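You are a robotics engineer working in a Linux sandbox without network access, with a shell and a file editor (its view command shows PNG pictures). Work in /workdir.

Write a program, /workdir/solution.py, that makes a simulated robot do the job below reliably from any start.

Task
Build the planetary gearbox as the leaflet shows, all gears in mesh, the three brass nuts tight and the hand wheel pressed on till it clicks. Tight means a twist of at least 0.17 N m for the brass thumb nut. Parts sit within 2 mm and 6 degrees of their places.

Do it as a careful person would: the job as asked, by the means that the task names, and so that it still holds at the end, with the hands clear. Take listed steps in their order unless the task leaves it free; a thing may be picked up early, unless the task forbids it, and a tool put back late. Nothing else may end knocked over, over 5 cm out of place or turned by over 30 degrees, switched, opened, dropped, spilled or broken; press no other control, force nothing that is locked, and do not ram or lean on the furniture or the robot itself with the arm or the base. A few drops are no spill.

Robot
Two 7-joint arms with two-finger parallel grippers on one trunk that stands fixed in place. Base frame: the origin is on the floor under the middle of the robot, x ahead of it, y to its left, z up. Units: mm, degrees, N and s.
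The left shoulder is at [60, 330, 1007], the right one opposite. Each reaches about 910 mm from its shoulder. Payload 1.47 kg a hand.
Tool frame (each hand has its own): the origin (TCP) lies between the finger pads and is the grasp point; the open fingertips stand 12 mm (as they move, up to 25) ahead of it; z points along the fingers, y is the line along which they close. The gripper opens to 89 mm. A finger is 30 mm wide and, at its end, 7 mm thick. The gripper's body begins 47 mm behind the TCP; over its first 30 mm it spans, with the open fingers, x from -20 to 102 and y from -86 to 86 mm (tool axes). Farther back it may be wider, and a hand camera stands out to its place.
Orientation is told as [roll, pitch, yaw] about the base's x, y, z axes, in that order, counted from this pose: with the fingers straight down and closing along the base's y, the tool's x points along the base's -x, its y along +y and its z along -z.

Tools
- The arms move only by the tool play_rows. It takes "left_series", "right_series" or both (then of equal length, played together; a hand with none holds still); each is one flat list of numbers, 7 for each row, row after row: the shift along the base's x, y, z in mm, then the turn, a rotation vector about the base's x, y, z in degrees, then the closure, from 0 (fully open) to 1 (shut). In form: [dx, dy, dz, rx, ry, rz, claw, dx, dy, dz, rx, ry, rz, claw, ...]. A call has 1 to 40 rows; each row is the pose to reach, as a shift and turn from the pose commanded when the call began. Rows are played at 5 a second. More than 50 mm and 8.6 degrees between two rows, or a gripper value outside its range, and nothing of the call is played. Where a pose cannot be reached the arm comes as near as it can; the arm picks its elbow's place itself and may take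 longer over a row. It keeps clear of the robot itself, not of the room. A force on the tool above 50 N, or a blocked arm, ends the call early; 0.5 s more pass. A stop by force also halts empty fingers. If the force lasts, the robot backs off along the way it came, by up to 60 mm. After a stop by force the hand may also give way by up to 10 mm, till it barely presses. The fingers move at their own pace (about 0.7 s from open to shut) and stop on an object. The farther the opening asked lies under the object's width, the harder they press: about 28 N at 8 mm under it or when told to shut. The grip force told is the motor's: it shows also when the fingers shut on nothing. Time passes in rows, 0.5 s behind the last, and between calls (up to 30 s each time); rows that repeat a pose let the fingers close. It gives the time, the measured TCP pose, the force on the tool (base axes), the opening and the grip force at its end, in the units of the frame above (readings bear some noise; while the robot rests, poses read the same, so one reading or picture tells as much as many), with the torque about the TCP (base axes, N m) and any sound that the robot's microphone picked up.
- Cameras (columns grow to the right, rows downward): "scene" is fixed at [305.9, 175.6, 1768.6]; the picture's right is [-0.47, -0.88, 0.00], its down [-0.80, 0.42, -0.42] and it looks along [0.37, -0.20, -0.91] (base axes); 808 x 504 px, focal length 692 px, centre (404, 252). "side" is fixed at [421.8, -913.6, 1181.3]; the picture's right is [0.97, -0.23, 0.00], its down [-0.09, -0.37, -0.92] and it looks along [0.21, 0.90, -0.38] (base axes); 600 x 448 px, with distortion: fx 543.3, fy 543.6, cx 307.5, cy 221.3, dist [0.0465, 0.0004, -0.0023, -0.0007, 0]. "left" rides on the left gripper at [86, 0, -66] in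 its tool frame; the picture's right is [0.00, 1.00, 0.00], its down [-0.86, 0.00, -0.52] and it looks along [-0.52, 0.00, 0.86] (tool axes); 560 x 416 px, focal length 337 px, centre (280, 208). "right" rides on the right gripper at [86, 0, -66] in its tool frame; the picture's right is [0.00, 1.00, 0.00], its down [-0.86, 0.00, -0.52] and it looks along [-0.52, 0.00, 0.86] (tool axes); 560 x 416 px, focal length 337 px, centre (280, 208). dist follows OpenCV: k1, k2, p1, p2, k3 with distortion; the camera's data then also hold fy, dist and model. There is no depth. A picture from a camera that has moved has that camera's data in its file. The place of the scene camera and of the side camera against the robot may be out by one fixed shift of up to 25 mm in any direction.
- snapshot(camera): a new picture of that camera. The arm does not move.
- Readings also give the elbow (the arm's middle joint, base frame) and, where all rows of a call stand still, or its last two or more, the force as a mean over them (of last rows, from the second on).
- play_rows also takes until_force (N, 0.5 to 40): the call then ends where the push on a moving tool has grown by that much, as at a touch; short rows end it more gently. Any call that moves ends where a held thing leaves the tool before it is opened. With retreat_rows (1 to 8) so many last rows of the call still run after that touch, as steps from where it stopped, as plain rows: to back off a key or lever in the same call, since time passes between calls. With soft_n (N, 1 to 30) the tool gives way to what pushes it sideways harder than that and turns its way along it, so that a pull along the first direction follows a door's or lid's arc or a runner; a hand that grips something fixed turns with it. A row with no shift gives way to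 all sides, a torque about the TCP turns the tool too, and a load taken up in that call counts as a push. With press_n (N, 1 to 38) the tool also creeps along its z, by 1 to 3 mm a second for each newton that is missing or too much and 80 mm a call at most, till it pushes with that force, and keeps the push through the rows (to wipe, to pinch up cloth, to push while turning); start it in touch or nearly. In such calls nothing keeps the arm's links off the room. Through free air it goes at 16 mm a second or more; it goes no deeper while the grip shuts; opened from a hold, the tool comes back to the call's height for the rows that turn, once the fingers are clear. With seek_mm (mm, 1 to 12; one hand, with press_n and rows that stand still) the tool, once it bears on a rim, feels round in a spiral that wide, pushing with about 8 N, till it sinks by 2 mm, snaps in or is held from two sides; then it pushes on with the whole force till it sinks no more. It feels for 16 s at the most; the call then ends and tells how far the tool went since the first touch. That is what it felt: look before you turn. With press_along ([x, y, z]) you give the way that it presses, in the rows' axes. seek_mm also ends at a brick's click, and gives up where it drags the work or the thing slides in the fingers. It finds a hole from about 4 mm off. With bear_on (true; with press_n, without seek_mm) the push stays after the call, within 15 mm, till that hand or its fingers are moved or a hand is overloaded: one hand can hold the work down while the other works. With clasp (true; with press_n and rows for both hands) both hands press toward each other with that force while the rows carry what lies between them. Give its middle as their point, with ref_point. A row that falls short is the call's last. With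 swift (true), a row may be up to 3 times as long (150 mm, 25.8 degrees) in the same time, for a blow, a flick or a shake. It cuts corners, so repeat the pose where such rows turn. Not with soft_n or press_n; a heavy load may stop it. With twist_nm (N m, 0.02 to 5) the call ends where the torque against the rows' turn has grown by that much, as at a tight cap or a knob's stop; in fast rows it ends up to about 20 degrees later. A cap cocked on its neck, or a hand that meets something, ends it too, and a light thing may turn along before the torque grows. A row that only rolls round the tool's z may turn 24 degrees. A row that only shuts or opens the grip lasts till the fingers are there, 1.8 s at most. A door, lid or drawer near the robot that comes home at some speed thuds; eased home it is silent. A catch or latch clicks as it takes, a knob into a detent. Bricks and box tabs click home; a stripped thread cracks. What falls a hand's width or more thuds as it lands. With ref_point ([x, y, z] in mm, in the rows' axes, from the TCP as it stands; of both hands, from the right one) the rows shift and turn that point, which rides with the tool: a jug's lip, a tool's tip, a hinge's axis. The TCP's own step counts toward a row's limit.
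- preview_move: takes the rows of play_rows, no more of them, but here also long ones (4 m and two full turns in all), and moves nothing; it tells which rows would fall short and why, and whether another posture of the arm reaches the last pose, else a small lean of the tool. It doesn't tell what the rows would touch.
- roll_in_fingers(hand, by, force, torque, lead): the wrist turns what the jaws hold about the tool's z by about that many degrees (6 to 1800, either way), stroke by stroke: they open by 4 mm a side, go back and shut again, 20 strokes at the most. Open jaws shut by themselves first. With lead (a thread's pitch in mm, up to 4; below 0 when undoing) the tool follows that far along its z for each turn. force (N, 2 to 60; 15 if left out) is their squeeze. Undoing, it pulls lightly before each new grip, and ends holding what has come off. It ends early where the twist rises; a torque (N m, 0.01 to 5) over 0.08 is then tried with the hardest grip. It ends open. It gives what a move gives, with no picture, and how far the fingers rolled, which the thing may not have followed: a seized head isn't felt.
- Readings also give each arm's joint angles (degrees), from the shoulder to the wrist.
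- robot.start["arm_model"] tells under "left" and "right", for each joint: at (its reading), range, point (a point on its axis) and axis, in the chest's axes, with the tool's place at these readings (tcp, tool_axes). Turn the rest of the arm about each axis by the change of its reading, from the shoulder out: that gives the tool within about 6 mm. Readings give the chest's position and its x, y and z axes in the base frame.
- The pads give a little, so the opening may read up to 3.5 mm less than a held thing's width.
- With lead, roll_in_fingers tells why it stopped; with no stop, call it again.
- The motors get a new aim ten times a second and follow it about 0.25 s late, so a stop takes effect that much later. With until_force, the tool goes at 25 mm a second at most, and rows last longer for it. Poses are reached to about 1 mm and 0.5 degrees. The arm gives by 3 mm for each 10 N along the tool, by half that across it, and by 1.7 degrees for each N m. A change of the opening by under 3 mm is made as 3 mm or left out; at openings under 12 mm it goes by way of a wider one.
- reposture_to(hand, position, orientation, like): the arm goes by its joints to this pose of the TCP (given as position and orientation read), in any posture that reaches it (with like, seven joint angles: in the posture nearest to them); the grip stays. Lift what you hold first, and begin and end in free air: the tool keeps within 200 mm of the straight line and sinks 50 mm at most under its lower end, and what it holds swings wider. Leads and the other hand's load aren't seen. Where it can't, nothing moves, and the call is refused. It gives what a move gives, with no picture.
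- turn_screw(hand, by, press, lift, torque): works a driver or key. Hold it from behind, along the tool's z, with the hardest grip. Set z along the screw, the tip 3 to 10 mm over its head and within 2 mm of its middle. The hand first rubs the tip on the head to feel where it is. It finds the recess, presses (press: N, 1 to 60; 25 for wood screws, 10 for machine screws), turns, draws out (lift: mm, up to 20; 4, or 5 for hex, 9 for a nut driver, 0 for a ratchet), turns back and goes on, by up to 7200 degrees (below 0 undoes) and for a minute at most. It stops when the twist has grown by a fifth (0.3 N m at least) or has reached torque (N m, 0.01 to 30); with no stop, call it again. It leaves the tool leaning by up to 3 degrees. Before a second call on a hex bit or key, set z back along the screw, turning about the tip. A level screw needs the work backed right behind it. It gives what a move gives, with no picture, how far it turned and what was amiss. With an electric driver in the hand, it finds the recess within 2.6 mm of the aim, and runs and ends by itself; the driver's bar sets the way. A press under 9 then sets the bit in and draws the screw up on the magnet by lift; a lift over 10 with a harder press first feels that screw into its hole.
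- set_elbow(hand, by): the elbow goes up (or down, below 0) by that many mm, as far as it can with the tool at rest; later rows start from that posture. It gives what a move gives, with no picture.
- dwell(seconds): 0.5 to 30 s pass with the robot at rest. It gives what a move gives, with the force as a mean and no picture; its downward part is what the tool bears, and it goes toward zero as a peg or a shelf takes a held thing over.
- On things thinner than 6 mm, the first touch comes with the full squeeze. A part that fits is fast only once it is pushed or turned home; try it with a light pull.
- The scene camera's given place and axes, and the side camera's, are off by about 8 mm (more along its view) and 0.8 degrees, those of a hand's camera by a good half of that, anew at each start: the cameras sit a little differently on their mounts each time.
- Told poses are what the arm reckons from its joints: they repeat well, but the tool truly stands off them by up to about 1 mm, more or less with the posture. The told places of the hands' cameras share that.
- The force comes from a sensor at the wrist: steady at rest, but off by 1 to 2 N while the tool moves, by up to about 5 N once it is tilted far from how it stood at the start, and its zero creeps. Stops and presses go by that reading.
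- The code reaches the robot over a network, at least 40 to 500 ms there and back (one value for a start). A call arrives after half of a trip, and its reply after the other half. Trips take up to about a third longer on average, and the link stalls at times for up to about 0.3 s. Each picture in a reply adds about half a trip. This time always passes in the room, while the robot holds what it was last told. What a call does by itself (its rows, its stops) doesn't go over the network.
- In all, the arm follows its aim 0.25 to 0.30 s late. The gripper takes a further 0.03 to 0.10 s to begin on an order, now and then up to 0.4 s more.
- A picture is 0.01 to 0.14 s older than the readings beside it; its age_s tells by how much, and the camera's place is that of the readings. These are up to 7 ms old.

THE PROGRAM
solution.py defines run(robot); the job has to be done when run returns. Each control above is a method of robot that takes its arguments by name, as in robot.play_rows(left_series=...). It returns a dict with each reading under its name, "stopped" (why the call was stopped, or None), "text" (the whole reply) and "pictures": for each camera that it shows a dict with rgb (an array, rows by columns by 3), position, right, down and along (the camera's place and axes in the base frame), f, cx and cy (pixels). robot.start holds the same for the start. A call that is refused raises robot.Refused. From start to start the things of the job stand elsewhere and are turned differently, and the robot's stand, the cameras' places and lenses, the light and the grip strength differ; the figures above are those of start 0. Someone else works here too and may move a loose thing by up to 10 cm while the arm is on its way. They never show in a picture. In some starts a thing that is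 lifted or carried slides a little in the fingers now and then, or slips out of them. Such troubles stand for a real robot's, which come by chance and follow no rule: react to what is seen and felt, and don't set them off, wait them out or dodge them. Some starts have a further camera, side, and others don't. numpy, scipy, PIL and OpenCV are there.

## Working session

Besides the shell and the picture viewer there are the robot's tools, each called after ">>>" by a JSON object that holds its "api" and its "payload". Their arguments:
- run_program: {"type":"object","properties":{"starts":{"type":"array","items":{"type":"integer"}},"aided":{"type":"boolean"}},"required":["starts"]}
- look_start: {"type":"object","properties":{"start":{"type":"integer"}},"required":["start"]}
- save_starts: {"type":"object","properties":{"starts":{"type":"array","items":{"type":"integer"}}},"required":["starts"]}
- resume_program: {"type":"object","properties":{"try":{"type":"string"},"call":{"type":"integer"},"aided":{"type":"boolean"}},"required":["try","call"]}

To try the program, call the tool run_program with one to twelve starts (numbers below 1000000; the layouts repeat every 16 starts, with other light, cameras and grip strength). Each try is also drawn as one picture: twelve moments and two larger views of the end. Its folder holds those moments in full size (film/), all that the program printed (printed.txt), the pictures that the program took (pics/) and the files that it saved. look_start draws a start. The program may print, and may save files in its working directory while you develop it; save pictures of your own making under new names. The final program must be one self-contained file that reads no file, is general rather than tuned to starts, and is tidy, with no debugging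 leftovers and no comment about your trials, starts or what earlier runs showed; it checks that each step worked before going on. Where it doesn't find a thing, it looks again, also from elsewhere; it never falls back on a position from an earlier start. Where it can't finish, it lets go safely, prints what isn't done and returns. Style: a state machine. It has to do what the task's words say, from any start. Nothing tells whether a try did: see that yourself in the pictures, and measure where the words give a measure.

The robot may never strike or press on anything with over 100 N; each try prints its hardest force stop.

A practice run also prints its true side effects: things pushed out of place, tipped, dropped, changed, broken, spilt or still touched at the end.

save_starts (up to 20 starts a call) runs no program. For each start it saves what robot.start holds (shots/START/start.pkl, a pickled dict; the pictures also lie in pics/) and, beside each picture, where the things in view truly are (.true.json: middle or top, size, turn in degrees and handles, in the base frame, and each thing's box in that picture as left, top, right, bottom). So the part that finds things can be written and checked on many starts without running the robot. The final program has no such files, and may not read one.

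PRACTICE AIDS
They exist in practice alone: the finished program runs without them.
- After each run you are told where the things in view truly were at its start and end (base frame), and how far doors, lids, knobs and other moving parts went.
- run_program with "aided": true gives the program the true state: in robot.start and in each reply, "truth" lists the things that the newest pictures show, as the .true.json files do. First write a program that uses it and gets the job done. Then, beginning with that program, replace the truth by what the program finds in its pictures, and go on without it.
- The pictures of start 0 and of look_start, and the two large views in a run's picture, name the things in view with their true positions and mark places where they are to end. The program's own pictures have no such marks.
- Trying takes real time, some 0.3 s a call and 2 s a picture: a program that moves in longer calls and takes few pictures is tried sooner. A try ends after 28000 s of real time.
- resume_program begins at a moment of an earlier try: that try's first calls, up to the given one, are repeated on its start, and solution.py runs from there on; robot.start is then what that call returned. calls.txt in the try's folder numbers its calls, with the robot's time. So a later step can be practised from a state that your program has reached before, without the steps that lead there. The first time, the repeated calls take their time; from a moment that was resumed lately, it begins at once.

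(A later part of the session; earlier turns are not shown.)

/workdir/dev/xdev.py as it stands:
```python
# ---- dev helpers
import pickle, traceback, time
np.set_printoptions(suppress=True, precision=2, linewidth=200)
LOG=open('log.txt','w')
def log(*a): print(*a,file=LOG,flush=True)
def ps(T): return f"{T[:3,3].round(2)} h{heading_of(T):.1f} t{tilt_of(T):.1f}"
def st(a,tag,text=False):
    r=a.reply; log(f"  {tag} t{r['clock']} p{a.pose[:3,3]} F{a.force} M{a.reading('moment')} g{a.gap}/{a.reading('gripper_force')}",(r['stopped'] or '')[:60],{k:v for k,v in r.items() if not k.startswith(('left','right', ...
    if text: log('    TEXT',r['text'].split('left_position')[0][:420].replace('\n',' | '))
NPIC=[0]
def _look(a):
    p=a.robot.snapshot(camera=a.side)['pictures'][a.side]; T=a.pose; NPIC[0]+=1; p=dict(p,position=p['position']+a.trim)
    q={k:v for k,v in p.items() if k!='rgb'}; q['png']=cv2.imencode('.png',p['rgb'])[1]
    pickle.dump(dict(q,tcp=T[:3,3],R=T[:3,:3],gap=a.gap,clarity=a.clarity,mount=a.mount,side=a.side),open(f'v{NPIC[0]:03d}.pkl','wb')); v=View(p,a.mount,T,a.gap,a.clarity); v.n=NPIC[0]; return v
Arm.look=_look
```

```bash
cd /workdir/dev; wc -l src/*.py; awk 'length>120' src/*.py; cat mk.sh final.sh; cat xrun.py
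```

```text
     9 src/00_head.py
   106 src/10_geom.py
   333 src/20_models.py
   216 src/30_vision.py
   174 src/40_arm.py
   204 src/50_bench.py
   193 src/55_grasp.py
   500 src/60_finding.py
   201 src/70_setup.py
   153 src/75_gearbox.py
   411 src/80_skills.py
   262 src/90_job.py
  2762 total
#!/bin/sh
# mk.sh [-r runs/NNN_startS/cXXXX.pkl] expfiles : build a dev solution.py
cd /workdir/dev; R=""
if [ "$1" = "-r" ]; then python3 - "$2" > /tmp/resume.py <<'P'
import sys,pickle,base64,zlib,numpy as np
S=pickle.load(open('/workdir/runs/'+sys.argv[1],'rb')); s=pickle.load(open('/workdir/shots/0/start.pkl','rb'))
S['pictures']={c:dict(s['pictures'][c],rgb=np.zeros((8,8,3),np.uint8)) for c in ('left','right')}; S['arm_model']=s['arm_model']; S['chest']=s['chest position']
print("import pickle,zlib,base64\nRESUME=pickle.loads(zlib.decompress(base64.b64decode(%r)))"%base64.b64encode(zlib.compress(pickle.dumps(S))))
print('resume at',S['n'],S['tag'],file=sys.stderr)
P
R=/tmp/resume.py; shift; shift; fi
cat src/*.py xdev.py xrun.py $R "$@" > ../solution.py; python3 -c "compile(open('/workdir/solution.py').read(),'s','exec')"
#!/bin/sh
# final.sh [out] : join the sources into the finished program
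python3 - "${1:-/workdir/solution.py}" <<'P'
import glob,sys
parts=[open(f).read().strip('\n') for f in sorted(glob.glob('/workdir/dev/src/*.py'))]
s=parts[0]+'\n\n'+'\n\n\n'.join(parts[1:])+'\n'
compile(s,'s','exec'); open(sys.argv[1],'w').write(s)
P
# ---- dev: counting, checkpoints, tracing
import base64, zlib
SHAPES={s.name:s for s in list(GRIPS)+[STAND]}
class Counted:
    def __init__(s,r): s.r=r; s.n=0; s.clock=0; s.start=r.start; s.Refused=r.Refused
    def __getattr__(s,k):
        f=getattr(s.r,k)
        def g(**kw):
            x=f(**kw); s.n+=1; s.clock=x.get("clock",s.clock); return x
        return g
def pk_thing(t): return (t.shape.name if t.shape.name in SHAPES else (t.shape.height,t.shape.skin),t.pose,t.doubt)
def un_thing(x):
    if isinstance(x[0],str): return Thing(SHAPES[x[0]],x[1],x[2])
    s=Shape('clutter',x[0][0]); s.skin=x[0][1]; return Thing(s,x[1],x[2])
def checkpoint(w,tag,**more):
    b=w.bench; L=w.load
    S=dict(n=w.robot.n,tag=tag,board=b.board,leaflet=b.leaflet,table=b.table,base=b.base.pose,built=[pk_thing(t) for t in b.built],things=[pk_thing(t) for t in b.things],
      arms=[(a.mount,a.camera,a.aim,a.opening,a.shoulder,a.trim,a.clarity) for a in w.arms],load=L and (w.arms.index(L.arm),L.shape.name,L.held),npic=NPIC[0],**more)
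    pickle.dump(S,open(f'c{w.robot.n:04d}.pkl','wb')); log(f'CHECK {w.robot.n} t{w.robot.clock:.0f} {tag}')
def restore(w,S):
    b=w.bench=Bench(S['board']); b.leaflet=S['leaflet']; b.table=S['table']; b.base=Thing(BASE,S['base']); b.built=[un_thing(x) for x in S['built']]; b.things=[un_thing(x) for x in S['things']]
    for a,x in zip(w.arms,S['arms']): a.mount,a.camera,a.aim,a.opening,a.shoulder,a.trim,a.clarity=(*x,1.0)[:7]
    if S['load']: w.load=Load(w.arms[S['load'][0]],SHAPES[S['load'][1]],S['load'][2])
    w.robot.n=S['n']; NPIC[0]=S['npic']
def prepare(robot):
    if 'RESUME' in globals():
        robot.start['pictures']=RESUME['pictures']; robot.start.setdefault('arm_model',RESUME['arm_model']); robot.start.setdefault('chest position',RESUME['chest'])
    else: pickle.dump({k:v for k,v in robot.start.items() if k!='pictures'},open('start.pkl','wb'))
    return Counted(robot)
def after(cls,name,f):
    old=getattr(cls,name)
    def new(s,*a,**k):
        r=old(s,*a,**k); f(s,r,*a,**k); return r
    setattr(cls,name,new)
def hs(h): return f"{h[:3,3].round(2)} p{np.degrees(np.arctan2(h[0,2],-h[2,2])):.1f} r{np.degrees(np.arcsin(h[1,2])):.1f} h{np.degrees(np.arctan2(-h[1,0],h[0,0])):.1f}"
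def _played(a,r,poses,*_,**k):
    if a.reply['stopped'] or not r: st(a,'!stop' if a.reply['stopped'] else '!short'); log('     ',(a.reply['stopped'] or '')[:150] if 'changed' not in (a.reply['stopped'] or '') else '',(a.pose-poses[-1])[:3,3].round(1))
after(Arm,'play',_played)
after(Fitter,'grip',lambda w,r,a,sh,h: log(f'  grip {sh.name} {a.side} g{a.gap} F{a.force}',hs(w.load.held)))
after(Load,'sight',lambda L,r,v: log(f'  held v{v.n}',hs(L.held),f'{support(L.shape,v.tool@L.held,[v]):.2f}'))
after(Fitter,'sight_gearbox',lambda w,r,V,o=(): log('  box',[v.n for v in V],ps(w.bench.base.pose),f'{support(gearbox_shape(w.bench),w.bench.base.pose,V,o):.2f}'))
after(Arm,'settle',lambda a,r,g,*_: log('  settled',(a.pose-g)[:3,3].round(2)))
after(Fitter,'lower',lambda w,r,s,m,seat: log(f'  lowered {r:.1f} lat',(inverse(w.bench.base.pose)@w.load.pose-seat)[:2,3].round(1),'mouth',(m-seat)[:2,3].round(1),f'{wrap(heading_of(m)-heading_of(seat)):.1f} F',w.load.arm.force))
after(Worker,'inspect',lambda w,r,t: log(f'  inspect {t.shape.name} v{NPIC[0]}',r and ps(r.pose)))
after(Fitter,'sight_seated',lambda w,r,s,seat,V: log(f'  SEATED {s.shape.name} v{NPIC[0]}',(inverse(w.bench.base.pose)@r.pose-seat)[:3,3].round(1),f'h{wrap(heading_of(inverse(w.bench.base.pose)@r.pose)-heading_of(seat)):.1f} t{tilt_of(r.pose):.1f} s{r.support:.2f} f{r.fill:.2f} d{r.discord:.1f}'))
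after(Load,'sight_at_rest',lambda L,r,v: log(f'  held0 v{v.n}',hs(L.held),f'{support(L.shape,v.tool@L.held,[v]):.2f}'))
after(Fitter,'find_on_gearbox',lambda w,r,s: log(f'  ONBOX {s.name} v{NPIC[0]}',r and (ps(inverse(w.bench.base.pose)@r.pose),round(r.support,2),round(r.fill,2))))
after(Fitter,'bring',lambda w,r,g: norm(w.load.arm.force)>(3.5 if w.load.shape is not BASE else 99) and st(w.load.arm,'!brought'))
after(Fitter,'tighten',lambda w,r,n: log(f'  TIGHT {r}'))
after(Worker,'calibrate_hand',lambda w,r,a: log(f'  clarity {a.side} {a.clarity:.2f} level {w.bench.level:.2f}'))
def _second_touch(w,r,wheel):
    a=w.nearest_arm(w.bench.base.middle); a.shift(-UP*25); a.shift(-UP*30,stride=1,until_force=4); st(a,f'WHEEL foot {a.pose[2,3]-FINGERS_SHUT-WHEEL.height-w.bench.level:.1f}'); a.shift(UP*40,stride=8)
after(Fitter,'press_wheel',_second_touch)
after(Fitter,'sight_floating',lambda w,r,v: log(f'  float v{v.n}',' '.join(f"{x.pose[:2,3].round(1)}"+(f"c{clash_with_ring(x):.1f}/{off_station(x):.1f}" if x.shape is PLANET else f'h{wrap(heading_of(x.pose),120):.1f}') for x in floating(w.bench))))
after(Fitter,'push',lambda w,r,*a: log(f'  pushed {r:.1f}'))
after(Fitter,'trim_arm',lambda w,r,a: log('  trim',a.side,a.trim))
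after(Worker,'set_up',lambda w,r: log('  things',' '.join(f'{t.shape.name[:2]}{t.shape.name.split()[-1][:2]}{t.middle[0]:.0f},{t.middle[1]:.0f}'+(f't{tilt_of(t.pose):.0f}' if tilt_of(t.pose)>3 else '') for t in w.bench.things)))
def _took(a,r,reply):
    if 'fingers rolled' in reply or 'heard' in reply: st(a,'*')
after(Arm,'took',_took)
STATES='start make_room shift_base secure choose search plan_move move_part fetch fit_part check mesh_planets tighten_nut press recover search_gearbox review finish'.split()
CAP=[3200]
def traced(name):
    old=getattr(Job,name)
    def new(w):
        if w.bench and name!='start':
            p=w.plan; checkpoint(w,name+(' '+w.step.shape.name if len(w.bench.built)<len(STEPS) else ''),state=name,placed=w.base_placed,keep=[pk_thing(t) for t in w.keep_off],
              plan=p and (w.arms.index(p.arm),w.bench.things.index(p.thing) if p.thing in w.bench.things else None,p.tool,p.seat,p.rest),part=w.bench.things.index(w.part) if w.part in w.bench.things else None)
        if w.robot.clock>CAP[0] and name!='finish': log('CAP'); return w.finish
        try: return old(w)
        except Trouble as e: log('TROUBLE',name,e,[round(a.reading('joint angles')[2]) for a in w.arms]); raise
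        except Exception as e: log('TROUBLE!',name,traceback.format_exc()); raise
    new.__name__=name; setattr(Job,name,new)
def run(robot):
    for n in STATES: traced(n)
    try:
        w=Job(prepare(robot))
        if 'RESUME' in globals():
            S=RESUME; restore(w,S); T=w.bench.things; p=S['plan']; w.base_placed=S['placed']; w.keep_off=[un_thing(x) for x in S['keep']]
            w.plan=p and Plan(0,w.arms[p[0]],Thing(w.step.shape,np.eye(4)) if p[1] is None else T[p[1]],*p[2:]); w.part=None if S['part'] is None else T[S['part']]
            w.start=getattr(w,S['state']); w.pending=w.start if S['state'] in ('tighten_nut','press') else None
        if 'experiment' in globals(): experiment(w)
        else: w.run()
    except Exception: log(traceback.format_exc()); print('EXC')
12 parallel starts at 419MB each were cut off (4GB box); now 226MB. run 021_start36 clean success.
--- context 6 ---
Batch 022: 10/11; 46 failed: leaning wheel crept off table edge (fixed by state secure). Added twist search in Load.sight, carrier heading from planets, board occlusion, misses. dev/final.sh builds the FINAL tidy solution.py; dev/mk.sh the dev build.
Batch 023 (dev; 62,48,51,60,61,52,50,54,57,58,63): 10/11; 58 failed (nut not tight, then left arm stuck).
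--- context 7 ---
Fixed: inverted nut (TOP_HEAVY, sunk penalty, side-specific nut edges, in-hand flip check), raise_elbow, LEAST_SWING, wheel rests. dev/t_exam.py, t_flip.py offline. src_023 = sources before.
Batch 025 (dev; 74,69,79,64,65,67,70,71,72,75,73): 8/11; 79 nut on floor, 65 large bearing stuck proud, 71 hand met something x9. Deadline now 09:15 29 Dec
```

```bash
cd /workdir/dev; cat src/00_head.py src/70_setup.py src/90_job.py
```

```text
"""Build the planetary gearbox of the leaflet with two arms and their hand cameras.

The robot sets its hand cameras on the gearbox's base, takes stock of the bench, and brings the base within easy
reach. Then, for each step of the leaflet, it finds the part, takes it, lines it up by camera, lowers it by touch
and looks whether it sits. Planets are set to mesh before a ring goes over them, the nuts are twisted tight, and
the hand wheel is pressed until it clicks. After a mishap it looks at the bench anew and takes the step up again.

The class Job, at the end of the file, is the state machine.
"""
# ---------------------------------------------------------------- getting about and looking

FINGERS_SHUT = 24.8
SHARP_SUPPORT = 0.78


class Worker:
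    """Both arms at the bench: moving about safely and looking at things."""

    def __init__(self, robot):
        self.robot = robot
        self.arms = [Arm(robot, "left"), Arm(robot, "right")]
        self.bench = None
        self.misses = self.troubles = 0

    def travel(self, arm, goal, opening=None, load=None, without=None):
        """Take the hand to a pose over everything in the way, with the other arm parked."""
        for other in self.arms:
            if other is not arm and norm(other.aim[:3, 3] - other.rest_pose()[:3, 3]) > 30:
                self.park(other)
        if load is None:
            arm.raise_elbow()
        gap = arm.gap if opening is None else max(opening, arm.gap)
        if not arm.follow(self.bench.route(arm, goal, gap, load, without), opening):
            raise Trouble(f"the {arm.side} arm did not get through")

    def park(self, arm):
        arm.raise_elbow()
        if not arm.follow(self.bench.route(arm, arm.rest_pose(), arm.gap)):
            raise Trouble(f"the {arm.side} arm did not get back")
        if abs(arm.reading("joint angles")[2]) > 15:
            arm.reposture()

    def look(self, arm):
        view = arm.look()
        read(self.bench, view)
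        return view

    def look_from(self, arm, pose, opening=WIDEST):
        self.travel(arm, pose, opening)
        return self.look(arm)

    def overhead(self, arm, target, distance, lean=31):
        """A pose with the camera more or less straight above a target."""
        return arm.within_reach(arm.viewpoint(target, distance, arm.azimuth(target), arm.lean(target, lean)))

    def wide_views(self):
        """Views of the whole bench: from the scene camera first, then from the raised hands."""
        for _ in range(2):
            yield View(self.robot.snapshot(camera="scene")["pictures"]["scene"])
        for arm in self.arms:
            ahead = arm.shoulder * (1, 0, 1) + (540, 0, 200)
            if arm.move(arm.within_reach(frame(ahead, tool_axes(0, (0, -38, 0)))), 0):
                yield arm.look()
            arm.reposture()

    def find_bench(self):
        for view in self.wide_views():
            board = find_board(view)
            if board is not None:
                bench = Bench(board)
                bench.leaflet = find_leaflet(view, board)
                read(bench, view)
                match = find_base(bench, view, board[:3, 3], 200)
                if match.likely:
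                    bench.base = Thing(BASE, match.pose)
                    self.bench = bench
                    return
        raise Trouble("the board and the base are not to be seen")

    def calibrate_hand(self, arm):
        """Find the hand camera's true mount from views all round the base, and the board's height by touch."""
        bench = self.bench
        for distance in (330, 290, 370):
            arm.mount, arm.clarity = np.eye(4), 1.0
            views = [self.look_from(arm, self.overhead(arm, bench.base.pose[:3, 3], distance))]
            matches = [find_base(bench, views[0], bench.base.pose[:3, 3], 120, range(-40, 41, 20))]
            if not matches[0].likely:
                continue
            bench.follow_base(matches[0].pose)
            heading = heading_of(bench.base.pose)
            for pose in bench.viewpoints(arm, carry(bench.base.pose, UP * HOUSING_TOP), 215)[::2]:
                views.append(self.look_from(arm, pose))
                matches.append(find_base(bench, views[-1], bench.base.pose[:3, 3], 45, (-6, 6), [heading]))
            views, sightings = zip(*[(view, match.pose) for view, match in zip(views, matches) if match.likely])
            pose, arm.mount = calibrate(views, sightings, bench.base.pose, level_known=False)
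            shares = [support(BASE, pose, [view]) for view in views]
            if len(views) < 4 or min(shares) < max(0.38, 0.75 * np.median(shares)):
                continue
            bench.follow_base(pose)
            read(bench, views[0])
            level = self.touch_board(arm, views[0])
            pose, arm.mount = calibrate(views, [pose] * len(views), shifted(pose, UP * (level - bench.level)), True)
            bench.follow_base(pose)
            arm.clarity = np.clip(np.median(shares) / SHARP_SUPPORT, 0.65, 1)
            for view in views:
                view.clarity = arm.clarity
            return list(views)
        raise Trouble(f"the {arm.side} camera could not be set on the base")

    def touch_board(self, arm, view):
        """The height of the board, felt with shut fingers on a spot that the view shows to be bare."""
        bench = self.bench
        around = np.array([polar(r, angle) for r in (0, 10, 20, 30) for angle in range(0, 360, 20)])
        spots = carry(bench.board, np.array([(x, y, 0) for x in range(-115, 0, 10) for y in range(-250, 251, 10)]))
        bare = (view.lookup(view.foreground, spots[:, None] + around) < -0.5).mean(1)
        tools = [frame(spot + UP * fingertip(0), tool_axes(arm.azimuth(spot)))
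                 for spot in spots[np.lexsort((norm(spots - bench.base.middle, axis=1), -np.round(bare, 1)))]]
        tried = []
        for tool in tools:
            above = shifted(tool, UP * 16)
            if len(tried) > 2 or any(norm(tool[:3, 3] - place) < 30 for place in tried) or not arm.reaches(above, 20):
                continue
            if bench.clearance(above, 0, bench.cloud(tool[:3, 3], 200)) < 14:
                continue
            tried.append(tool[:3, 3])
            self.travel(arm, above, 0)
            arm.shift(-UP * 30, stride=1.2, until_force=4)
            arm.shift(-UP * 1.5)
            level, felt = arm.pose[2, 3] - FINGERS_SHUT, arm.force[2] > 1.5
            arm.shift(UP * 30)
            if felt and abs(level - bench.level) < 9:
                return level
        raise Trouble("the board could not be felt")

    def survey_views(self, arm, shift=0):
        """Views from above of the arm's half of the bench."""
        places = [(-192, 110, 310, 22), (-192, 330, 310, 22), (60, 330, 330, 31), (60, 110, 330, 31)]
        targets = [(carry(self.bench.board, vec(x, arm.sign * (y + shift), 0)), *rest) for x, y, *rest in places]
        return [self.look_from(arm, self.overhead(arm, *target), 0) for target in targets]

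    def set_up(self):
        """Set both hand cameras on the base, and take stock of the bench."""
        for arm in self.arms:
            arm.reposture()
        self.find_bench()
        bench, views, wide = self.bench, [], []
        for arm in self.arms:
            views += self.calibrate_hand(arm)
            wide += self.survey_views(arm)
        views += wide
        for _ in range(2):
            align_board(bench, views, turn_slack=2)
        bench.table = table_around(bench, wide)
        for view in views:
            read(bench, view)
        update(bench, views)

    def nearest_arm(self, place):
        return min(self.arms, key=lambda arm: norm(place - arm.shoulder))

    def close_views(self, arm, place, distance=165, without=None):
        """Two views of a place, from sides that differ and with little in the way; from others after a mishap."""
        points = place + np.array([polar(12, angle) for angle in range(0, 360, 45)])
        rated = []
        for pose in self.bench.viewpoints(arm, place, distance):
            eye = (pose @ arm.camera)[:3, 3]
            hidden = sum(shape.hides(carry(inverse(other), points), carry(inverse(other), eye)).mean()
                         for shape, other in self.bench.blockers(place, without))
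            hidden += behind_board(self.bench.board, np.vstack([points, (points + place) / 2]) - UP * 4, eye).mean()
            swivel = abs(wrap(bearing_of(pose[:3, 0]) - arm.azimuth(place)))
            rated.append((3 * hidden + norm(eye - place) / 100 + swivel / 400, eye - place, pose))
        pairs = [(a[0] + b[0] + max(0, 36 - angle_between(a[1], b[1])) / 12, a[2], b[2])
                 for a, b in itertools.combinations(rated, 2)]
        if not pairs:
            raise Trouble("there is no room for a close look")
        pair = sorted(pairs, key=lambda pair: pair[0])[min((self.misses + self.troubles) % 6, len(pairs) - 1)]
        poses = sorted(pair[1:], key=lambda pose: angle_between(pose[:3, 0], arm.aim[:3, 0]))
        return [self.look_from(arm, pose) for pose in poses]

    def inspect(self, thing):
        """Look closely where a part was last seen. Gives the part as it lies there now, if it does."""
        bench, place = self.bench, thing.middle
        views = self.close_views(self.nearest_arm(place), place, 155 + thing.shape.radius, thing)
        if abs(bench.inside(place)) < 40 + thing.shape.radius:
            align_board(bench, views, others=bench.blockers(place))
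        update(bench, views, place, 55 + thing.shape.radius)
        found = min(bench.loose(thing.shape), key=lambda other: norm(other.middle - place), default=None)
        if found is None or norm(found.middle - place) > 25:
            return None
        if not examine(bench, found, views):
            bench.things.remove(found)
            return None
        return found

    def look_around(self, place):
        """Look over the surroundings of a place from higher up."""
        update(self.bench, self.close_views(self.nearest_arm(place), place, 310), place, 150)


def find_base(bench, view, near, reach, heights=(0,), headings=range(0, 90, 10)):
    """The best match of the base in one view, standing at one of the heights above the board as known."""
    matches = []
    for level in bench.level + np.array(heights):
        middle = view.on_level(view.project(near * FLAT + UP * (bench.level + 20)), level + 20) + UP * 22
        pose = likely_poses(BASE, middle, reach, [view], [join(heading) for heading in headings],
                            lambda middles, _: [(level, slice(None))])[0]
        slack = vec(30, 30, 15 if len(heights) > 1 else 0.1, 0.1, 0.1, 30)
        matches += [Match(BASE, pose @ spin(quarter), [view], (), slack, (9, 7, 5, 4, 3, 2))
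                    for quarter in range(0, 360, 90)]
    return max(matches, key=lambda match: match.support)
# ---------------------------------------------------------------- the job, as a state machine

MESH_TOLERANCE = 0.8
MOST_TROUBLES = 8
MOST_STATES = 50


class Job(Fitter):
    """Each state is a method that does its work and returns the next state."""

    def __init__(self, robot):
        super().__init__(robot)
        self.base_placed = self.checked_again = self.ending = False
        self.part = self.plan = self.pending = None
        self.keep_off, self.at_risk = [], []
        self.let_go_at = np.inf
        self.states = self.searches = 0

    @property
    def step(self):
        built = len(self.bench.built)
        return STEPS[built] if built < len(STEPS) else None

    def run(self):
        state = self.start
        while state:
            self.states += 1
            try:
                state = state()
            except Exception as trouble:
                print(f"{state.__name__}: {trouble}")
                self.troubles += 1
                state = self.finish if self.ending else self.recover
            if self.troubles > MOST_TROUBLES or self.states > MOST_STATES:
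                self.progress()
                state = None if self.ending else self.finish
        self.report()

    def progress(self):
        """A step forward gives the next one its full share of tries."""
        self.troubles = self.states = self.searches = 0
        self.keep_off, self.checked_again = [], False

    def start(self):
        self.set_up()
        self.at_risk = [thing for thing in self.bench.things if self.bench.may_fall(thing)]
        self.progress()
        return self.make_room

    def make_room(self):
        """The base stands too far off to be worked on from above; clear a nearer place for it."""
        places = work_places(self.bench, self.arms)
        if not places:
            raise Trouble("there is no place to work on the base")
        (place, crowd), start = places[0], self.bench.base.pose
        self.keep_off = [Thing(BASE, shifted(place, (start - place)[:3, 3] * share)) for share in (0, 0.35, 0.7)]
        if not crowd:
            return self.shift_base
        self.part = self.find(crowd[0])
        return self.plan_move if self.part else self.make_room

    def shift_base(self):
        bench, place = self.bench, self.keep_off[0].pose
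        self.look_around(place[:3, 3])
        if things_in_way(bench, place):
            return self.make_room
        self.plan = plan_shifting_base(bench, self.arms, place)
        if self.plan is None:
            raise Trouble("there is no way to take the base")
        self.take(self.plan)
        self.set_down(self.plan.rest)
        for arm in sorted(self.arms, key=lambda arm: arm is not self.plan.arm):
            self.trim_arm(arm)
        self.base_placed, self.plan = True, None
        self.progress()
        return self.choose

    def find(self, thing):
        """The thing as it lies now; if it has gone, the bench around is looked over."""
        found = self.inspect(thing)
        self.misses = 0 if found else self.misses + 1
        if found is None:
            self.look_around(thing.middle)
        return found

    def secure(self):
        """Move a part that may creep off the table's edge to a safe place."""
        thing = self.at_risk.pop()
        self.part = thing in self.bench.things and self.find(thing)
        self.plan = self.part and plan_moving(self.bench, self.arms, self.part)
        return self.move_part if self.plan else self.choose

    def choose(self):
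        """Find a part for the next step, and a way to get it to its seat."""
        bench = self.bench
        if not self.base_placed:
            return self.make_room
        if self.at_risk:
            return self.secure
        if self.pending or not self.step:
            return self.pending or self.finish
        parts = bench.loose(self.step.shape)
        if not parts:
            return self.search
        self.part = self.find(min(parts, key=lambda part: norm(part.middle - bench.base.middle) + 200 * part.doubt))
        if self.part is None:
            return self.choose
        self.plan = plan_fitting(bench, self.arms, self.part, self.step)
        return self.fetch if self.plan else self.plan_move

    def search(self):
        """Look the whole bench over again, each time from other places."""
        self.searches += 1
        if self.searches > 3:
            return self.finish
        shift = (-55, 50, -100)[self.searches - 1]
        update(self.bench, [view for arm in self.arms for view in self.survey_views(arm, shift)])
        self.look_around(self.bench.base.middle)
        return self.review

    def plan_move(self):
        """Plan to set the part down where it is easier to take, or else to get a neighbour out of its way."""
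        bench, part = self.bench, self.part
        for takers in (arms_for(bench, self.arms, self.step) if self.base_placed else [], []):
            self.plan = plan_moving(bench, self.arms, part, self.keep_off, takers)
            if self.plan:
                return self.move_part
        neighbours = sorted((thing for thing in bench.things if thing.shape in GRIPS and thing is not part),
                            key=lambda thing: norm(thing.middle - part.middle) - thing.shape.radius)
        for neighbour in neighbours[:3]:
            neighbour = neighbour in bench.things and self.find(neighbour)
            if not neighbour:
                return self.choose
            self.plan = plan_moving(bench, self.arms, neighbour, self.keep_off + [Thing(part.shape, part.pose, 60)])
            if self.plan:
                return self.move_part
        raise Trouble(f"there is no way to take the {part.shape.name}")

    def move_part(self):
        """Move a part; if it was upright already, its place was no good, so it does not come back there."""
        thing = self.plan.thing
        if tilt_of(thing.pose) < 5:
            self.keep_off.append(Thing(thing.shape, thing.pose))
        self.take(self.plan)
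        self.set_down(self.plan.rest)
        return self.choose

    def fetch(self):
        for arm in self.arms:
            arm.sounds = ""
        self.take(self.plan)
        return self.fit_part

    def fit_part(self):
        if self.step.shape is NUT:
            self.start_nut(self.plan.seat)
        else:
            self.let_go_at = self.insert(self.step, self.plan.seat)
        return self.check

    def check(self):
        """See that the part sits in its place; push it if it stands proud, take it again if it lies wrong."""
        bench, step, arm, seat = self.bench, self.step, self.plan.arm, self.plan.seat
        views = self.seat_views(arm, step.shape, seat)
        match = self.sight_seated(step, seat, views)
        pose, slides = inverse(bench.base.pose) @ match.pose, step.shape not in (NUT, WHEEL)
        if not match.likely or tilt_of(pose) > (20 if slides else 8) or abs(norm(pose[:2, 3]) - norm(seat[:2, 3])) > 4:
            raise Trouble(f"the {step.shape.name} is not in its place")
        if slides and (pose[2, 3] - step.height > (7 if self.let_go_at < 1.5 else 1.2) or tilt_of(pose) > 6):
            if all(self.push(step, pose, step.height, force) > 1.5 for force in (10, 20, 30)):
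                bench.add(step.shape, match.pose)
                raise Trouble(f"the {step.shape.name} stands proud")
            views = self.seat_views(arm, step.shape, seat)
            match = self.sight_seated(step, seat, views)
            pose = inverse(bench.base.pose) @ match.pose if match.likely else pose
        bench.built.append(Thing(step.shape, level_pose(shifted(pose, UP * (step.height - pose[2, 3])))))
        self.sight_floating(views[-1])
        self.last_looks, self.plan = [(arm, view) for view in views], None
        self.pending = {NUT: self.tighten_nut, WHEEL: self.press}.get(step.shape)
        self.progress()
        return self.mesh_planets if self.step and self.step.shape is RING else self.choose

    def mesh_planets(self):
        """Set the three planets so that the ring can drop over them."""
        planets = top_stage(self.bench)[1]
        for attempt in range(6):
            if max(map(clash_with_ring, planets)) < MESH_TOLERANCE + 0.06 * attempt:
                break
            self.true_up(max(planets, key=off_station))
        return self.choose

    def tighten_nut(self):
        """A nut that comes tight early may be cocked, so then its height is felt."""
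        nut, step = self.bench.built[-1], STEPS[len(self.bench.built) - 1]
        start, home = (shifted(nut.pose, UP * (step.height - run - nut.pose[2, 3])) for run in (0, NUT_TRAVEL))
        rolled, nut.pose = self.tighten(nut), home
        if rolled < FULL_RUN and self.push(step, start, home[2, 3], 5) > NUT_TRAVEL / 2:
            raise Trouble("the nut is stuck above the cover")
        self.pending = None
        return self.choose

    def press(self):
        self.press_wheel(self.bench.built[-1])
        self.pending = None
        return self.choose

    def recover(self):
        """Free the hands, see how things lie, and take the step up again."""
        bench = self.bench
        if bench is None or not bench.things and not bench.built:
            return self.start
        places = [arm.pose[:3, 3] * FLAT + UP * bench.level for arm in self.arms
                  if norm(arm.aim[:3, 3] - arm.rest_pose()[:3, 3]) > 30]
        self.free_hands()
        self.locate_base()
        for place in places:
            self.look_around(place)
        lost = self.plan and self.plan.thing.shape
        if self.base_placed and lost in TINTS and bench.lacks(lost):
            return self.search_gearbox
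        return self.review

    def search_gearbox(self):
        """A part has got lost on its way; it may lie on the gearbox, even in its seat."""
        bench, shape = self.bench, self.plan.thing.shape
        match = self.find_on_gearbox(shape)
        if match is None:
            return self.search
        pose = inverse(bench.base.pose) @ match.pose
        for seat in seats_for(bench, self.step) if shape is self.step.shape and not self.checked_again else []:
            miss = inverse(seat) @ pose
            if (norm(miss[:2, 3]) < 4 and miss[2, 3] < self.step.entry - self.step.height + 3 and tilt_of(miss) < 15
                    and abs(heading_of(miss)) < (shape.period or 15) / 2):
                self.checked_again, self.let_go_at, self.plan.seat = True, np.inf, seat
                return self.check
        bench.add(shape, match.pose)
        return self.review

    def review(self):
        """Measure again how the gears stand before going on."""
        if floating(self.bench):
            self.sight_floating(self.view_from_above(self.nearest_arm(self.bench.base.middle)))
        return self.mesh_planets if self.step and self.step.shape is RING else self.choose

    def finish(self):
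        """Let go of what is held, and take the hands clear."""
        self.ending = True
        if self.bench:
            self.free_hands()
            for arm in self.arms:
                self.park(arm)
        return None

    def report(self):
        built = self.bench.built if self.bench else []
        undone = [f"the {built[-1].shape.name} is not fast"] if self.pending else []
        undone += [f"the {step.shape.name} is not fitted" for step in STEPS[len(built):]]
        print("Not done: " + "; ".join(undone) if undone else "The gearbox is built.")


def run(robot):
    Job(robot).run()
```

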